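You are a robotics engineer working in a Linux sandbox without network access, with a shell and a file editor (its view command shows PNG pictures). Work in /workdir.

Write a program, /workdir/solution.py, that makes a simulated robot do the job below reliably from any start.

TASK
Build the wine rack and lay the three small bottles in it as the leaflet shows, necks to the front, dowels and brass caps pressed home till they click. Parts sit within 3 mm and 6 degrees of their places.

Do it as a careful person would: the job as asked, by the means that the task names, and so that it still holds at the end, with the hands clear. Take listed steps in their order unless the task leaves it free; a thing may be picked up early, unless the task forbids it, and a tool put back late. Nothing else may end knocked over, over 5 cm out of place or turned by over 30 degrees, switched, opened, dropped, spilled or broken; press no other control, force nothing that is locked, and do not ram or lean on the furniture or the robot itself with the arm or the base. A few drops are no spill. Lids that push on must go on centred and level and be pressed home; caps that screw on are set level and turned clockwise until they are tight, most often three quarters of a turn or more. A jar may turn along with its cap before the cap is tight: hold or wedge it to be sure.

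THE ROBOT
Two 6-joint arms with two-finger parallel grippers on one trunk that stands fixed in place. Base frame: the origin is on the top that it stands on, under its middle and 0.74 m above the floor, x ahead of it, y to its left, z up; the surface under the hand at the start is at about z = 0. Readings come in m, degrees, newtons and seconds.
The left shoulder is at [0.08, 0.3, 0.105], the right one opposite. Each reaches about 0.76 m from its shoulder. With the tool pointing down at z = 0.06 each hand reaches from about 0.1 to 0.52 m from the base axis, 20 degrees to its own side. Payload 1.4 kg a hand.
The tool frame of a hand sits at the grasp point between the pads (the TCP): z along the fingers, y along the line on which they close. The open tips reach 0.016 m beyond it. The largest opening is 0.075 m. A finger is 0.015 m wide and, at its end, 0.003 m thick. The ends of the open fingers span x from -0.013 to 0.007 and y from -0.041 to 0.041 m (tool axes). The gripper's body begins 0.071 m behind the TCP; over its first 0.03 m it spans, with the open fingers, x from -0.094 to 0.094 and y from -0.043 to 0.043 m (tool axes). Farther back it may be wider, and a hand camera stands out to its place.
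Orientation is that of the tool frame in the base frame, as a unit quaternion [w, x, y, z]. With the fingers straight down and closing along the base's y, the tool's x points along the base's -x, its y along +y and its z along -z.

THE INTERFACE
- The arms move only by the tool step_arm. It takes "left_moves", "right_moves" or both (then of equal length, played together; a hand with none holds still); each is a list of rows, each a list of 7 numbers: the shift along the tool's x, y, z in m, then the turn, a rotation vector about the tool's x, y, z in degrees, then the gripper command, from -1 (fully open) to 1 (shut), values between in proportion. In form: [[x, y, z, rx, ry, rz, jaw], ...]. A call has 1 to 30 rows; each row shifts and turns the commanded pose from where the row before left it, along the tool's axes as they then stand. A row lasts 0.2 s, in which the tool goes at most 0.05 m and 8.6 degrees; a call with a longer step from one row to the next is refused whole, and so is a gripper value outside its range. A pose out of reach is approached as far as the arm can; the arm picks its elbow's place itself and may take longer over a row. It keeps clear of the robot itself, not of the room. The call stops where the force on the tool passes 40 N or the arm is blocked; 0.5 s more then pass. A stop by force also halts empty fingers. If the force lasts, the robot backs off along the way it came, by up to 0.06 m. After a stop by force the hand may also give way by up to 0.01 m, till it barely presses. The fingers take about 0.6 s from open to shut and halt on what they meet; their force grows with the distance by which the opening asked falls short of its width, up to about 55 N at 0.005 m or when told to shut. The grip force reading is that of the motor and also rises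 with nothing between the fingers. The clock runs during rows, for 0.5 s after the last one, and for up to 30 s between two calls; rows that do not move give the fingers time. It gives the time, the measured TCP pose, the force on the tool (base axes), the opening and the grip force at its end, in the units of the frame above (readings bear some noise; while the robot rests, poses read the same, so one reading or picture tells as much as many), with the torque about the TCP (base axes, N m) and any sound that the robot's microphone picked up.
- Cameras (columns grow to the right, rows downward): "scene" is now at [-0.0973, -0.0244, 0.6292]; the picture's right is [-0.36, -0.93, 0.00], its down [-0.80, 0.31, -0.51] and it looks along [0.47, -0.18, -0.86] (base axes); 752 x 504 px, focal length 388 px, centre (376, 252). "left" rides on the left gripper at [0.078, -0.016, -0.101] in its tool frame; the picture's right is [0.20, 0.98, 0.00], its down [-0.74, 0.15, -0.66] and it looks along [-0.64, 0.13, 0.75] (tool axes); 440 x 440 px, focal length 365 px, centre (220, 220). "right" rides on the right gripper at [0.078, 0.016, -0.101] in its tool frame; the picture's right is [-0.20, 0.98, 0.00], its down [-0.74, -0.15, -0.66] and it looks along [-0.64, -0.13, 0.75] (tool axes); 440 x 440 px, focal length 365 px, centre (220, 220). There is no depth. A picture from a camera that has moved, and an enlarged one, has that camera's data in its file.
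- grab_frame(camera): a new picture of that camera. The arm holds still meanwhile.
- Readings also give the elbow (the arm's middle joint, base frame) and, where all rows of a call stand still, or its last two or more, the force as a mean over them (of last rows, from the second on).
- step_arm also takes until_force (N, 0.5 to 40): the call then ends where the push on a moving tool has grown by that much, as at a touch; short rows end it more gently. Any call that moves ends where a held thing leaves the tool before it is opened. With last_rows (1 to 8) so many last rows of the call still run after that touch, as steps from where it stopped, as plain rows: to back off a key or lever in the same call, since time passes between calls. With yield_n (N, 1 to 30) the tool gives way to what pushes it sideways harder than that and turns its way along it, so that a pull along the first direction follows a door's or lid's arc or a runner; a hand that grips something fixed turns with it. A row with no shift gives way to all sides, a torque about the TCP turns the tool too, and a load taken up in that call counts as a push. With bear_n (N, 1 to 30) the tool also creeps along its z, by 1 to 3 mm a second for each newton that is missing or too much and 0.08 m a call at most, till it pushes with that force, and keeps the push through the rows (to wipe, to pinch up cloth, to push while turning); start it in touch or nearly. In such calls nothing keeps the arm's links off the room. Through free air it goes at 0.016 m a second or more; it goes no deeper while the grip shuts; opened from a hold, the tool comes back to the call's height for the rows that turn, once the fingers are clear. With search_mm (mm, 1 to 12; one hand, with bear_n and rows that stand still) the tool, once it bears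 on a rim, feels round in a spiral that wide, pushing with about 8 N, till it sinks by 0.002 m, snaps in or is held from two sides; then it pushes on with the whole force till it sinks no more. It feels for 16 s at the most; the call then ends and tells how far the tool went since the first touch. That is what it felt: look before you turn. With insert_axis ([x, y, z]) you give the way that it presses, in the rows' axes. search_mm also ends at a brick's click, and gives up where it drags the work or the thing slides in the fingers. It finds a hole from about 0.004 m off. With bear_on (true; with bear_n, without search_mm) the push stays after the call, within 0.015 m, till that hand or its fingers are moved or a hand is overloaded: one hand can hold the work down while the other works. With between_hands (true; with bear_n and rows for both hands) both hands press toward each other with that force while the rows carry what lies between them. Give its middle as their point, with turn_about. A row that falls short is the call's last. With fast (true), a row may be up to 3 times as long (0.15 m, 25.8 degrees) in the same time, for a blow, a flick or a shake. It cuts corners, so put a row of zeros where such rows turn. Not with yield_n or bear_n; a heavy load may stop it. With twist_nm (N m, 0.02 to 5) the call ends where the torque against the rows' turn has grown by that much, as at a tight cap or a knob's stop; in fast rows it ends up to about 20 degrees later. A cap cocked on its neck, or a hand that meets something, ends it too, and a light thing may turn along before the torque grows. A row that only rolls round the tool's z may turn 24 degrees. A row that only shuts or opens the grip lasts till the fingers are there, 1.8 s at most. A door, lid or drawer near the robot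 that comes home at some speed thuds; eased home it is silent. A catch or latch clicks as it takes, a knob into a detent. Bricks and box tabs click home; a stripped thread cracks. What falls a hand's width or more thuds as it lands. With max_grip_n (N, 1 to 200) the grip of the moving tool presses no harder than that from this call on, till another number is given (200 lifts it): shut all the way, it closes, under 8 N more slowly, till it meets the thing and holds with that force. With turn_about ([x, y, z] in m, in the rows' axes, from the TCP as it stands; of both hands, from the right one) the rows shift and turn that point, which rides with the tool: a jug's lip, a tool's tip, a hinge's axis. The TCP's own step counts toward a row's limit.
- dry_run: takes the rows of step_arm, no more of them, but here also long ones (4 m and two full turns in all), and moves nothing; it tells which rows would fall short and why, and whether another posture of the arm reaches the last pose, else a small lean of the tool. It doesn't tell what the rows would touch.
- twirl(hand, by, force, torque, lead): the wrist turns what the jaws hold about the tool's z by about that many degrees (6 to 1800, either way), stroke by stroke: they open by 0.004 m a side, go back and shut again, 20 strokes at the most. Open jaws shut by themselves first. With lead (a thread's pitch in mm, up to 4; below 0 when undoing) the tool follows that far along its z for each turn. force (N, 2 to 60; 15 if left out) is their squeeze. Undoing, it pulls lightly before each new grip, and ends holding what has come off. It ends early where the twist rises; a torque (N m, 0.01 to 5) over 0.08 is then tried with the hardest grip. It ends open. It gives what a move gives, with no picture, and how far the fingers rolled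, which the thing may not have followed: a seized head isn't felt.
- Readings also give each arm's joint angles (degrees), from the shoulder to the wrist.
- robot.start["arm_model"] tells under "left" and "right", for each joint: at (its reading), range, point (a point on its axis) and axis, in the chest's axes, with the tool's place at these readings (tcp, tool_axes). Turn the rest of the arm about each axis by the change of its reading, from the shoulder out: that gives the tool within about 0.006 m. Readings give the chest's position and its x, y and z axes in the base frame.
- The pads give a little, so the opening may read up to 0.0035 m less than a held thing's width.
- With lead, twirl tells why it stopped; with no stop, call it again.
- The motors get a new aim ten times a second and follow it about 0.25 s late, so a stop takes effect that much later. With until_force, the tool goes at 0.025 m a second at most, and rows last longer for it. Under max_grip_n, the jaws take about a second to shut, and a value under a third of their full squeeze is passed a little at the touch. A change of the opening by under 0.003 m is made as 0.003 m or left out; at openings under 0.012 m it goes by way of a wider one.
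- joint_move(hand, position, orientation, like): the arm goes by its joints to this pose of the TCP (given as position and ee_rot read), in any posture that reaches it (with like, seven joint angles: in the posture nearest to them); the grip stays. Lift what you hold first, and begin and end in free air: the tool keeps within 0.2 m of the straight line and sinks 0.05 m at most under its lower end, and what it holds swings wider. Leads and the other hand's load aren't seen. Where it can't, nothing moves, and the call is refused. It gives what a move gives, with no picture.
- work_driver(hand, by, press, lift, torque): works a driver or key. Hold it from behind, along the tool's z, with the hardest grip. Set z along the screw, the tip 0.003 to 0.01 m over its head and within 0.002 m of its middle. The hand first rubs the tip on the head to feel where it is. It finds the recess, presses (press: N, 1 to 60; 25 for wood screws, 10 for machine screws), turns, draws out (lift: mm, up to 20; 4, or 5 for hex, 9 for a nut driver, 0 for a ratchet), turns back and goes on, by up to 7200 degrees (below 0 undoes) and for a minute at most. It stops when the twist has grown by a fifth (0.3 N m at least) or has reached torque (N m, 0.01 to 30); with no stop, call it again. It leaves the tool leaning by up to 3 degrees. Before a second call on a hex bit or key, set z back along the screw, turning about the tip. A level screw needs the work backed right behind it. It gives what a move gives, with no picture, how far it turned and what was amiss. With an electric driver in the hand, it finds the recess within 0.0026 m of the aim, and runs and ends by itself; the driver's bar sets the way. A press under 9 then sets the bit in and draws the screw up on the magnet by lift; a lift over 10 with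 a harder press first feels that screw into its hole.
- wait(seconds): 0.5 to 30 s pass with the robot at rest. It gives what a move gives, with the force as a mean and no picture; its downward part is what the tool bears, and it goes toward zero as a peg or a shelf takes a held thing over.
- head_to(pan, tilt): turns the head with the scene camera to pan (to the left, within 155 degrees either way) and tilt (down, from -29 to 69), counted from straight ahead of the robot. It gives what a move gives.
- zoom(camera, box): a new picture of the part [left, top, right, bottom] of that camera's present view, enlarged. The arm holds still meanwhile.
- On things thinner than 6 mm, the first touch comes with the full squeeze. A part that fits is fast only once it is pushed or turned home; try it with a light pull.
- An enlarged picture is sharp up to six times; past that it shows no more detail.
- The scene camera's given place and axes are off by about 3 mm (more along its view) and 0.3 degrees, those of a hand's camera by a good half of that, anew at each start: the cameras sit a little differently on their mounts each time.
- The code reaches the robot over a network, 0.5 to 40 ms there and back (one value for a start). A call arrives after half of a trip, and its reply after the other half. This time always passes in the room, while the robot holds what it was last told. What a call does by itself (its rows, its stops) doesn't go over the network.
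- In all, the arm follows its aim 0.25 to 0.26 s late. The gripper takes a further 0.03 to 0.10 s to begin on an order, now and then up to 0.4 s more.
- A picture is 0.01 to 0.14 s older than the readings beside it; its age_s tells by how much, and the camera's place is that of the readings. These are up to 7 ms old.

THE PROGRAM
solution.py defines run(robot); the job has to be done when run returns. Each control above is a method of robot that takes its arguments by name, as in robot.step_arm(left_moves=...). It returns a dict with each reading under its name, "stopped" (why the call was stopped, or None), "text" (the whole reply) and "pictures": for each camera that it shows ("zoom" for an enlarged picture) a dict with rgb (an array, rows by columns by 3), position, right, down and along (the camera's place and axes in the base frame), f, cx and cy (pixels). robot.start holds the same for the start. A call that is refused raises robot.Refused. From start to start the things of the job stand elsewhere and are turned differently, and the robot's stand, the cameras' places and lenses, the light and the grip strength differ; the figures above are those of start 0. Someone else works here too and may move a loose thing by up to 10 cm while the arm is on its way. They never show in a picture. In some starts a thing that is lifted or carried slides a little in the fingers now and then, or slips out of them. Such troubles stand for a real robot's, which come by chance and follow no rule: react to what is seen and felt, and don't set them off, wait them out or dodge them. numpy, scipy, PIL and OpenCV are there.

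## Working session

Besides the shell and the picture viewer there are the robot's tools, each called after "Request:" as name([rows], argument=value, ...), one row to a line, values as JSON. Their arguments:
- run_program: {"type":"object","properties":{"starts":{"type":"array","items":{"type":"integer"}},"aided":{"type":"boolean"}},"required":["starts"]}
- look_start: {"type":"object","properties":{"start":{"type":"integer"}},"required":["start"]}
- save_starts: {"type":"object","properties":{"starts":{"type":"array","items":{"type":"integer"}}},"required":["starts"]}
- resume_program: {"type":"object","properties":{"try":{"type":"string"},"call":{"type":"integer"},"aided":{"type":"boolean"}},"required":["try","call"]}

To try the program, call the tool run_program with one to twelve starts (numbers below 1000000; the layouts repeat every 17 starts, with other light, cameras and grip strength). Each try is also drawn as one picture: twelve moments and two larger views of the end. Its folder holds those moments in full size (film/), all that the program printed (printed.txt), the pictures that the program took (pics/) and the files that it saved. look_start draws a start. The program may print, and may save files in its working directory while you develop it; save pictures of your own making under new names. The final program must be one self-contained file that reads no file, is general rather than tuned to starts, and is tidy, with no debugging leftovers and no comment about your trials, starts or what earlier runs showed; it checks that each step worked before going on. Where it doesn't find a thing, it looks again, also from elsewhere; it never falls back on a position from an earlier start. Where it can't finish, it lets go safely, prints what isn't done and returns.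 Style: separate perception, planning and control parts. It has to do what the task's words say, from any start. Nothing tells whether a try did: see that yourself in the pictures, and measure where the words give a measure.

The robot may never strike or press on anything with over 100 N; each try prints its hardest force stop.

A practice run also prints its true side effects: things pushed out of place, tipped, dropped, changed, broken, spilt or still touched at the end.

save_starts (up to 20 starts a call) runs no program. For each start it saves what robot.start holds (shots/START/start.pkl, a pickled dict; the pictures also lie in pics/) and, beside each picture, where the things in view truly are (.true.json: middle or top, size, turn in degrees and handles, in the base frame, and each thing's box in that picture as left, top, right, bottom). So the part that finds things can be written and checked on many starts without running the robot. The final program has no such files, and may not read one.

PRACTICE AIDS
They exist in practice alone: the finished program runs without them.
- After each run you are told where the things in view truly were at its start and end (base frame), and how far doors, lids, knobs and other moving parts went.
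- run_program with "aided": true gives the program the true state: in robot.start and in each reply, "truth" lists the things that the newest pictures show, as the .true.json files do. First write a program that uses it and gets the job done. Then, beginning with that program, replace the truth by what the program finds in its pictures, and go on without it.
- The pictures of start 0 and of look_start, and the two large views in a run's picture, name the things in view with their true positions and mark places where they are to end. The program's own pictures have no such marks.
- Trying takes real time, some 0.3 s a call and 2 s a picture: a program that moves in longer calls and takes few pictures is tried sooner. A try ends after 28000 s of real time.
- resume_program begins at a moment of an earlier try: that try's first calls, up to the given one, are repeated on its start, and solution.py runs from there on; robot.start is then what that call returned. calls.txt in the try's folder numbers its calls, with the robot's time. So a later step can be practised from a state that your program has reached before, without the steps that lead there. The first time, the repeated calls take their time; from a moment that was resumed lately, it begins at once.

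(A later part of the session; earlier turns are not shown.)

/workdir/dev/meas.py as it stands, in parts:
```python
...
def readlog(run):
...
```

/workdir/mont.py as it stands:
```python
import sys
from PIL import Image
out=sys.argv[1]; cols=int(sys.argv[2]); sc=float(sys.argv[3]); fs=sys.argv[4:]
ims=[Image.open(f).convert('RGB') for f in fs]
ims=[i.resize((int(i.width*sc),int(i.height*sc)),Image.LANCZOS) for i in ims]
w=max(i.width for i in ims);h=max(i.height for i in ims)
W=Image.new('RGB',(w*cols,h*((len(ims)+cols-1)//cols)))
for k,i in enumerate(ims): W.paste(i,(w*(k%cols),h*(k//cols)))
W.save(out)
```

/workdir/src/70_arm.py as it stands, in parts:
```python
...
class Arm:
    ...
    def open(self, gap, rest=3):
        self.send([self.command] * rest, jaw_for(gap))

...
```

```bash
cd /workdir; python mont.py pics/m.png 3 0.55 pics/det17.png pics/det18.png pics/det19.png pics/det20.png pics/det21.png pics/det22.png pics/det23.png pics/det24.png pics/det25.png; python mont.py pics/m1.png 3 0.55 pics/det26.png pics/det27.png pics/det28.png pics/det29.png pics/det30.png pics/det31.png pics/det32.png pics/det33.png; python -c "
from PIL import Image
print(Image.open('pics/m.png').size)"; grep -h "plinth" layouts.txt; cat runs/010_start0/calls.txt | head -20; ls runs/010_start0 | head -30
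```

```text
(3210, 1602)
   limestone plinth [0.203, -0.131, 0.008] -17.0 0 [0.23, 0.16, 0.016] 
   limestone plinth [0.355, -0.158, 0.008] -170.0 0 [0.23, 0.16, 0.016] 
   limestone plinth [0.31, -0.161, 0.008] 158.0 0 [0.23, 0.16, 0.016] 
   limestone plinth [0.311, -0.185, 0.008] -177.0 0 [0.23, 0.16, 0.016] 
   limestone plinth [0.296, -0.207, 0.008] -86.0 0 [0.23, 0.16, 0.016] 
   limestone plinth [0.246, -0.099, 0.008] -89.0 0 [0.23, 0.16, 0.016] 
   limestone plinth [0.199, -0.111, 0.008] 10.0 0 [0.23, 0.16, 0.016] 
   limestone plinth [0.307, -0.161, 0.008] -91.0 0 [0.23, 0.16, 0.016] 
   limestone plinth [0.228, -0.125, 0.008] -174.0 0 [0.23, 0.16, 0.016] 
   limestone plinth [0.261, -0.209, 0.008] 13.0 0 [0.23, 0.16, 0.016] 
   limestone plinth [0.253, -0.139, 0.008] 97.0 0 [0.23, 0.16, 0.016] 
   limestone plinth [0.292, -0.16, 0.008] -168.0 0 [0.23, 0.16, 0.016] 
   limestone plinth [0.279, -0.15, 0.008] -27.0 0 [0.23, 0.16, 0.016] 
   limestone plinth [0.295, -0.149, 0.008] 163.0 0 [0.23, 0.16, 0.016] 
   limestone plinth [0.212, -0.144, 0.008] 7.0 0 [0.23, 0.16, 0.016] 
   limestone plinth [0.365, -0.157, 0.008] 102.0 0 [0.23, 0.16, 0.016] 
   limestone plinth [0.218, -0.129, 0.008] 171.0 0 [0.23, 0.16, 0.016] 
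1 1.2 s head_to
2 1.9 s joint_move
3 4.0 s step_arm
4 4.7 s joint_move
5 9.6 s step_arm
6 9.7 s grab_frame
7 9.7 s zoom
8 10.0 s zoom
9 10.2 s zoom
10 13.6 s step_arm
11 16.5 s step_arm
12 16.5 s grab_frame
13 18.9 s step_arm
14 18.9 s grab_frame
15 23.2 s step_arm
16 23.2 s grab_frame
17 27.2 s step_arm
18 27.2 s grab_frame
19 28.9 s step_arm
20 30.2 s step_arm
calls.txt
data.pkl
film
film.png
log.pkl
pics
printed.txt
solution.py
v001_survey.png
v002_survey.png
v003_survey.png
v004_cal.png
v005_cal.png
v006_cal.png
v007_hover.png
v008_over.png
v009_overz.png
v010_chk.png
v011_chk.png
v012_over.png
v013_overz.png
v014_chk.png
v015_chk.png
v016_home.png
v017_done.png
v018_done.png
```

View /workdir/pics/m.png

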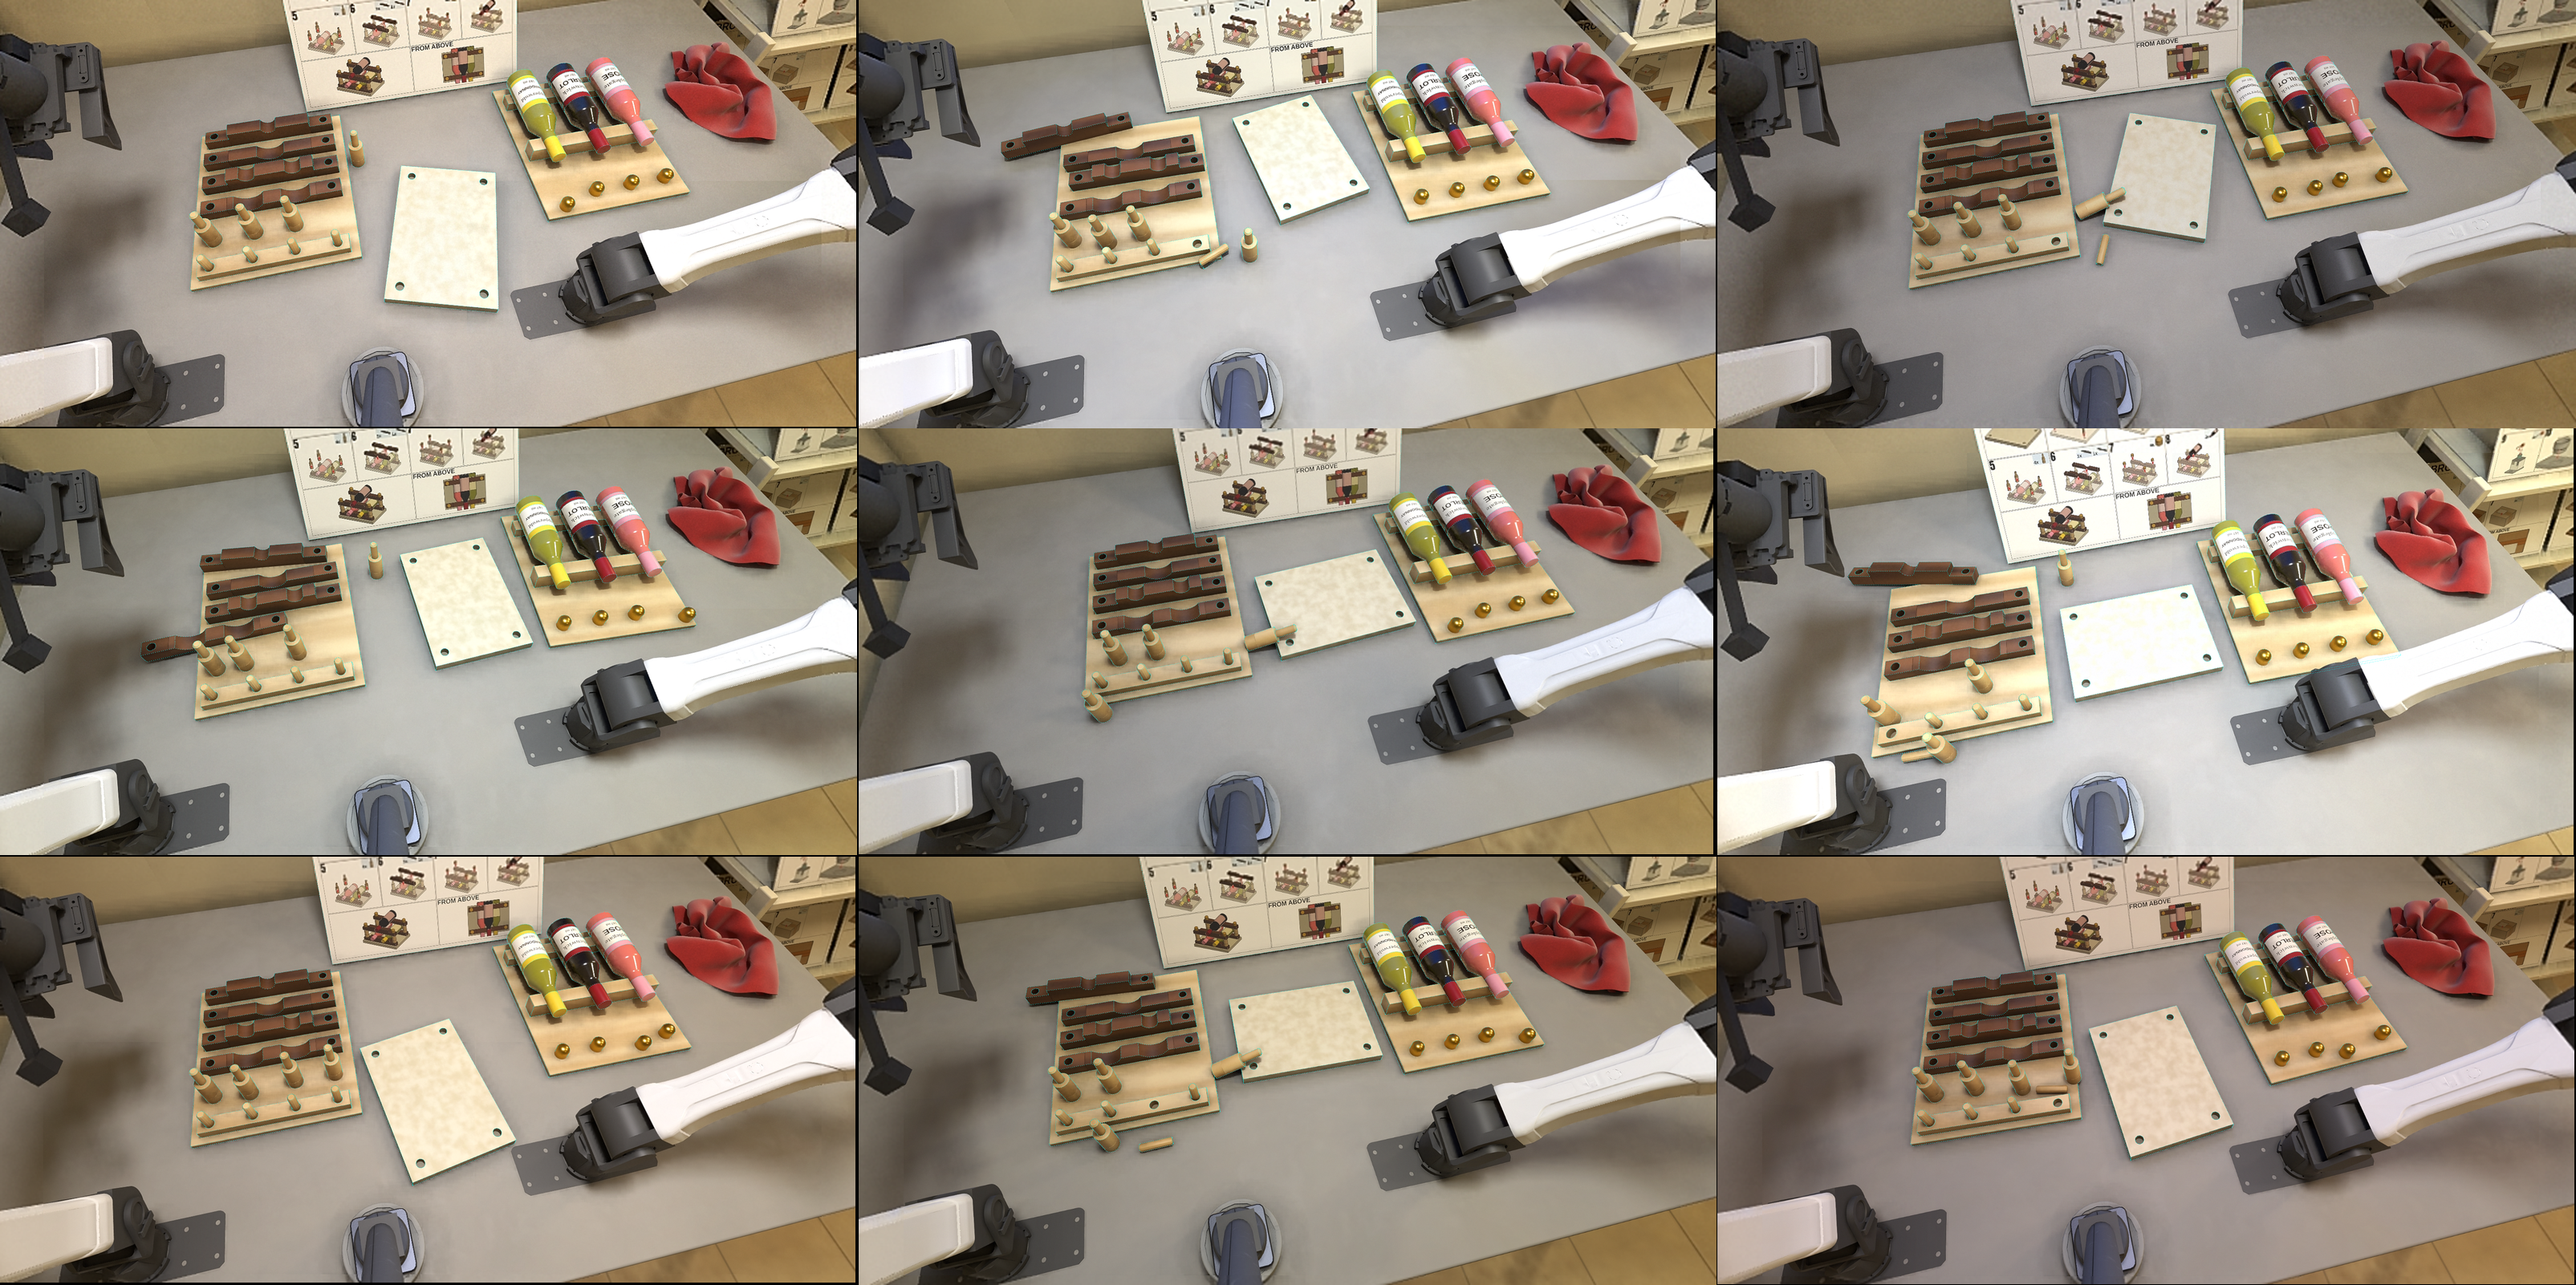

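View /workdir/pics/m1.png

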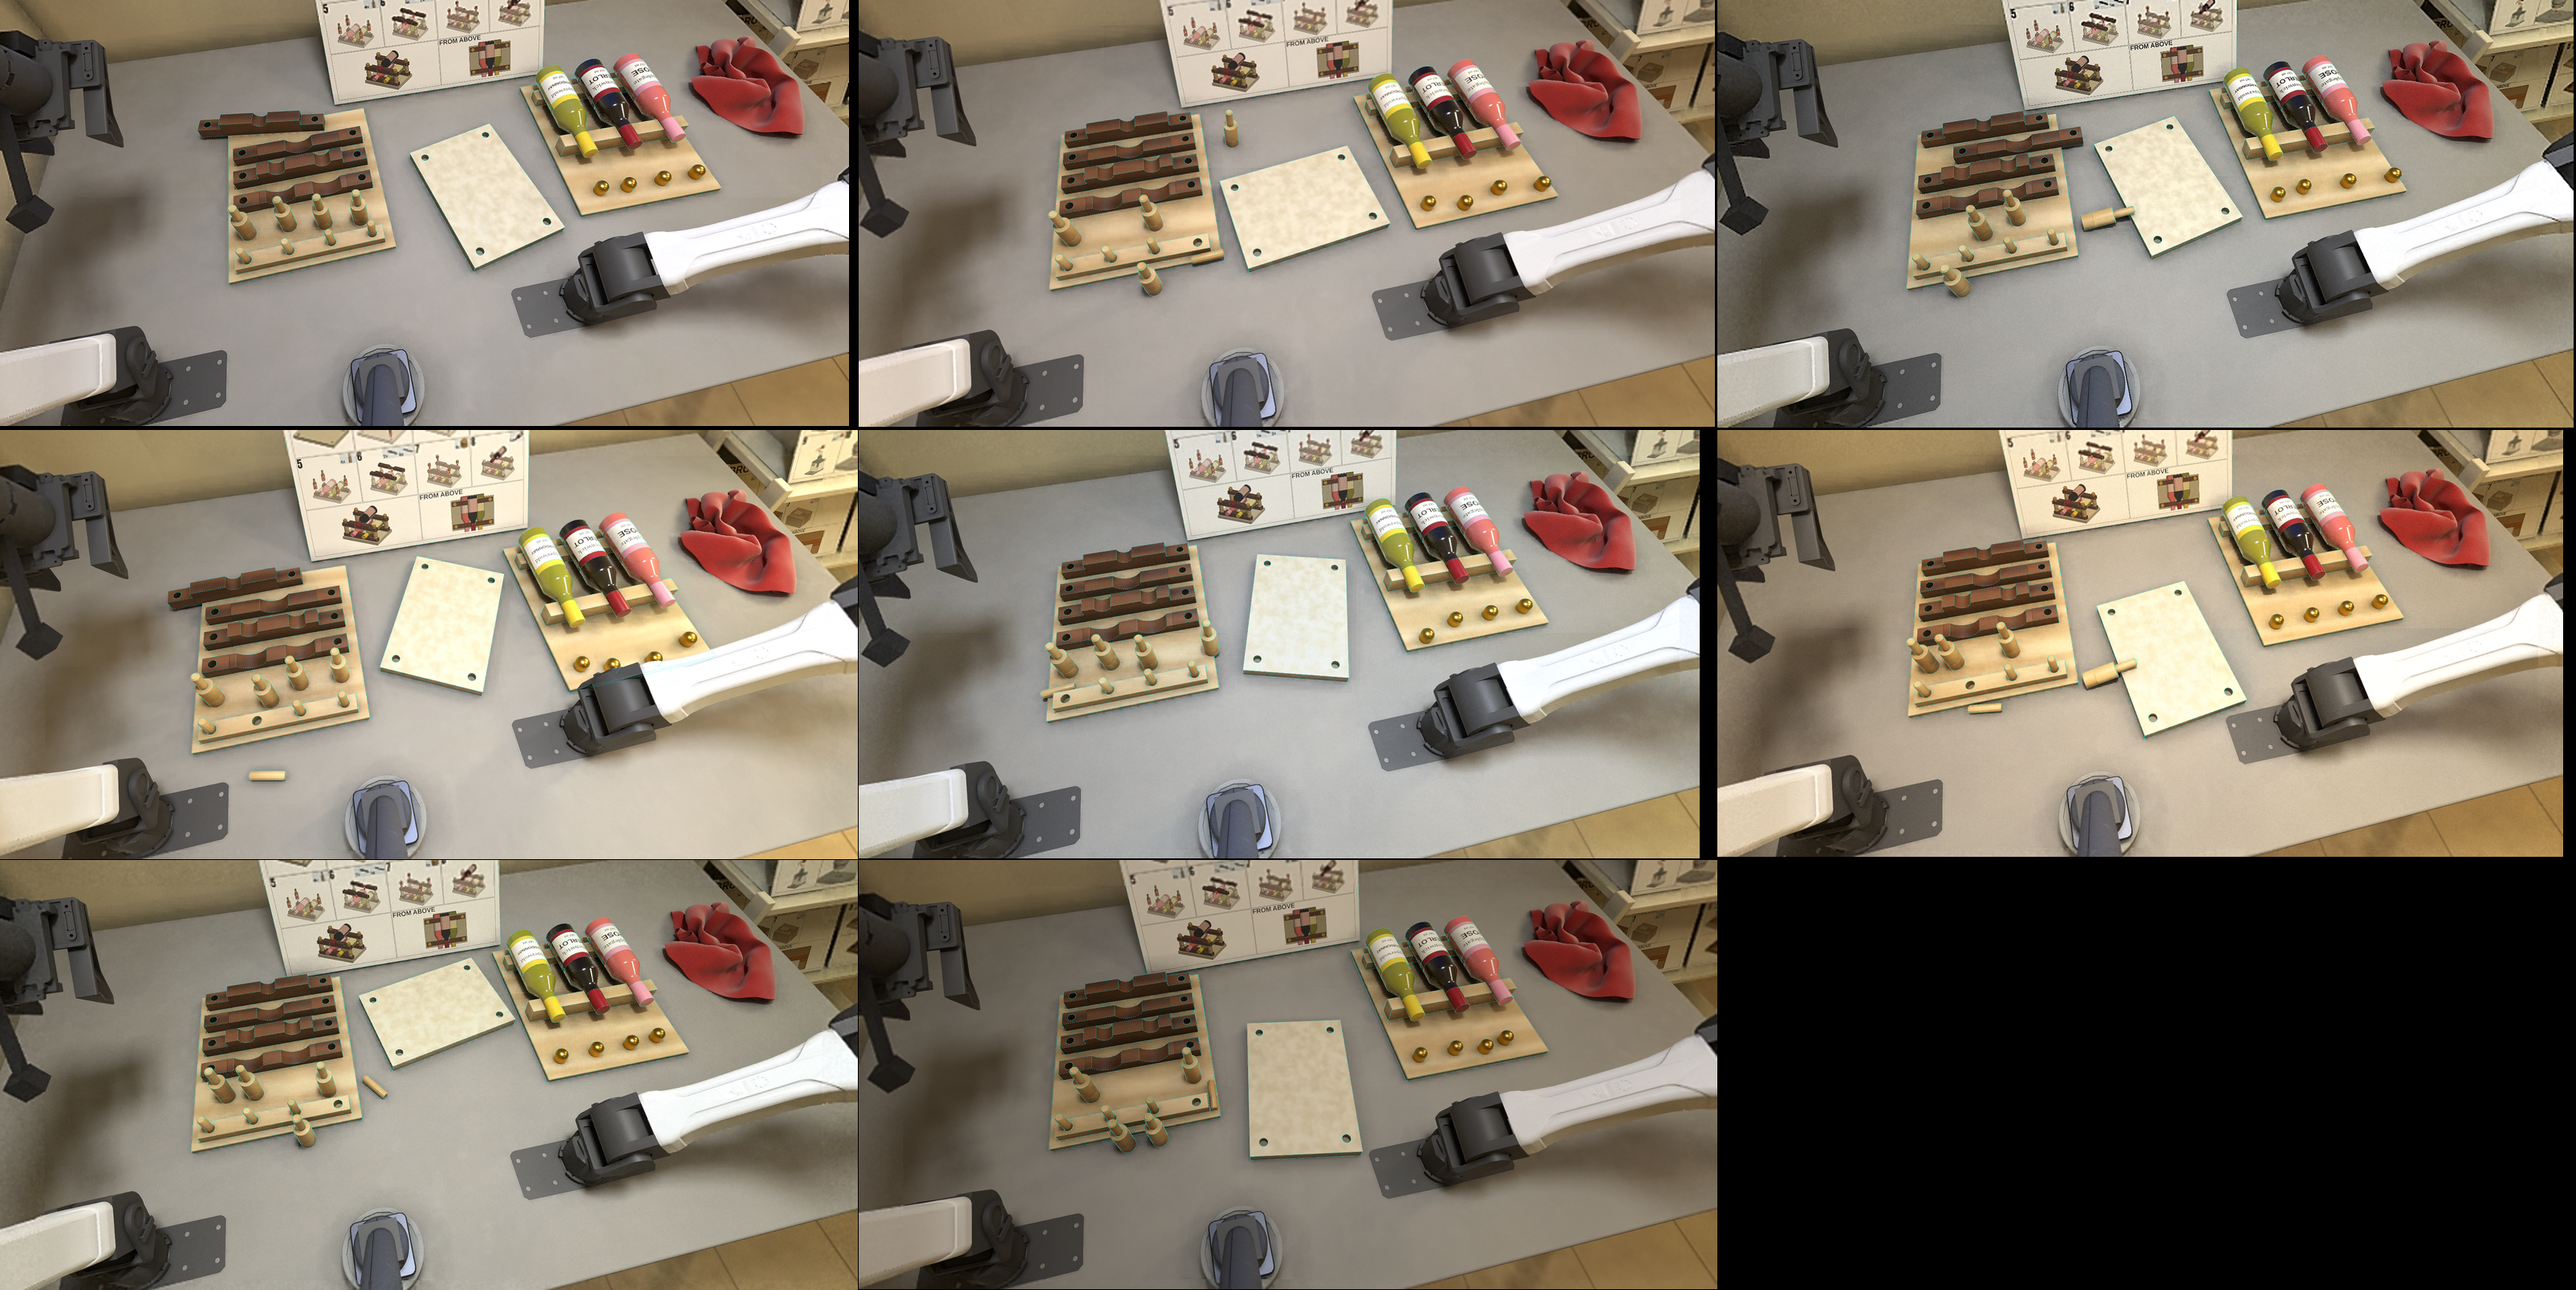

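```bash
cd /workdir/dev; python -c "
from meas import *
L=readlog('010_start0')
n,name,kw,r=L[11]
print(name,{k:v for k,v in r.items() if k not in('truth','text')});print(r['text'][:900])
n,name,kw,r=L[12]
print(name,{k:v for k,v in r.items() if k not in('text','truth')});print(r.get('truth',[None])[:2])
print([l for n,name,kw,r in L for l in r['text'].splitlines() if 'heard' in l.lower()])
"; tail -22 ../runs/010_start0/printed.txt | cut -c1-200
```

```text
step_arm {'stopped': None, 't': 16.5, 'left_position': [0.3015, 0.3016, 0.2246], 'left_ee_rot': [0.258, -0.003, 0.966, 0.002], 'left_force': [3.5, -1.5, 4.6], 'left_mean force': [3.02, -1.35, 4.23], 'left_wrist_torque': [-0.11, 0.11, 0.04], 'left_finger_gap': 0.0751, 'left_grip_force': 0.0, 'left_joint angles': [-0.2, -20.1, 0.0, 100.1, 70.1, 90.3, 0.1], 'left_elbow': [-0.0111, 0.3, 0.3531], 'right_position': [0.2696, -0.1178, 0.1318], 'right_ee_rot': [0.121, -0.421, 0.897, 0.057], 'right_force': [6.1, 2.9, 2.0], 'right_mean force': [6.08, 3.32, 2.71], 'right_wrist_torque': [0.03, -0.08, -0.09], 'right_finger_gap': 0.0751, 'right_grip_force': 0.0, 'right_joint angles': [40.9, -3.4, 0.0, 105.6, 62.5, 87.5, -9.1], 'right_elbow': [0.0628, -0.297, 0.369], "right joints allow a turn about the tool's z of": [130.0, -110.0], 'chest position': [0.0, -0.0001, 0.105], 'chest axes': [[1.0, 0.0, 0.0], [0.0, 1.0, 0.0], [0.0, 0.0, 1.0]], 'head pan, tilt': [-11.9, 55.1], 'pictures': {}}
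t: 16.5
left_position: [0.3015, 0.3016, 0.2246]
left_ee_rot: [0.258, -0.003, 0.966, 0.002]
left_force: [3.5, -1.5, 4.6]
left_mean force: [3.02, -1.35, 4.23]
left_wrist_torque: [-0.11, 0.11, 0.04]
left_finger_gap: 0.0751
left_grip_force: 0.0
left_joint angles: [-0.2, -20.1, 0.0, 100.1, 70.1, 90.3, 0.1]
left_elbow: [-0.0111, 0.3, 0.3531]
right_position: [0.2696, -0.1178, 0.1318]
right_ee_rot: [0.121, -0.421, 0.897, 0.057]
right_force: [6.1, 2.9, 2.0]
right_mean force: [6.08, 3.32, 2.71]
right_wrist_torque: [0.03, -0.08, -0.09]
right_finger_gap: 0.0751
right_grip_force: 0.0
right_joint angles: [40.9, -3.4, 0.0, 105.6, 62.5, 87.5, -9.1]
right_elbow: [0.0628, -0.297, 0.369]
right joints allow a turn about the tool's z of: [130.0, -110.0]
chest position: [0.0, -0.0001, 0.105]
chest axes: [[1.0, 0.0, 0.0], [0.0, 1.0, 0.0], [0.0, 0.0, 1.0]]
head pan, tilt: [-11.9, 55.1]
grab_frame {'stopped': None, 'taken': '', 'pictures': {'right': {'position': array([ 0.1921, -0.1855,  0.2086]), 'right': array([-0.6294,  0.7752,  0.054 ]), 'down': array([0.4608, 0.3164, 0.8292]), 'along': array([ 0.6257,  0.5468, -0.5564]), 'f': 364.8, 'cx': 220.0, 'cy': 220.0, 'age_s': 0.047, 'file': '/workdir/runs/010_start0/pics/014_right.png'}}}
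[None]
['heard: snap']
(0, -1.7) aim 2.9s err 0.4 z0 18.2 land [ 0.32 -2.03] end [ 0.92 -0.05 12.32] F [-0.1  0.4  5.8] []
chk right cpu 0.04 plinth 0.93/97 dowel 0.92/77 finger 0.31/75 finger 0.03/38
held [10.27 -0.26 37.23] [-0.27  0.   -0.96]
(2.5, 0) aim 5.7s err 0.5 z0 20.3 land [3.02 0.21] end [ 3.41  0.5  15.13] F [ 0.2 -0.9  9.8] []
(0, 2.5) aim 2.3s err 0.3 z0 19.4 land [-0.01  2.79] end [ 0.3   3.45 14.94] F [ 2.1 -0.5 10.2] []
end [-0.95  0.43 15.29]
end [-0.97  0.08 15.09]
end [ 0.83 -0.03 12.3 ]
push 4 [ 0.8  -0.03  7.87] [ 3.3  1.5 11. ] []
push 8 [ 0.53 -0.02  7.  ] [ 1.4 -0.6 13.7] []
push 12 [ 0.43 -0.35  2.71] [-1.3 -2.4 13.6] ['heard: snap']
push 16 [ 0.36 -0.35  2.41] [ 1.8 -0.2 18.3] ['heard: snap']
push 22 [-1.26 -0.41  0.77] [ 2.2 -0.1 21.3] ['heard: snap']
relaxed [ 0.32 -0.44  2.48] [-2.4 -0.5  3.8]
home right cpu 0.04 plinth 0.88/77 dowel 0.95/16 finger 0.32/73 finger 0.03/38
drag t 236.3 tool [ 278.16 -212.17   41.75] miss [10.45 15.34 -0.29] F [-6.6 -7.   4. ] gap 10.5 ['heard: snap']
drag t 238.0 tool [ 279.75 -208.24   41.34] miss [20.86 31.4   0.12] F [ -7.  -11.7   3.8] gap 10.5 []
drag t 240.2 tool [ 291.72 -187.55   41.57] miss [20.89 30.71 -0.11] F [-4.8 -8.5  3.7] gap 10.5 []
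open t 242.4 tool [ 291.45 -189.54   41.83]  F [ 0.2 -1.3  0.3] gap 30.5 []
done scene cpu 0.10 plinth 0.97/282 dowel 0.83/27
done scene cpu 0.01 plinth 0.95/161 dowel 0.90/59
seat [ 95.25 -60.08   2.69] [0.03 0.07 1.  ] [ 0.21 -0.12  0.   -0.   -0.   -0.21]
```

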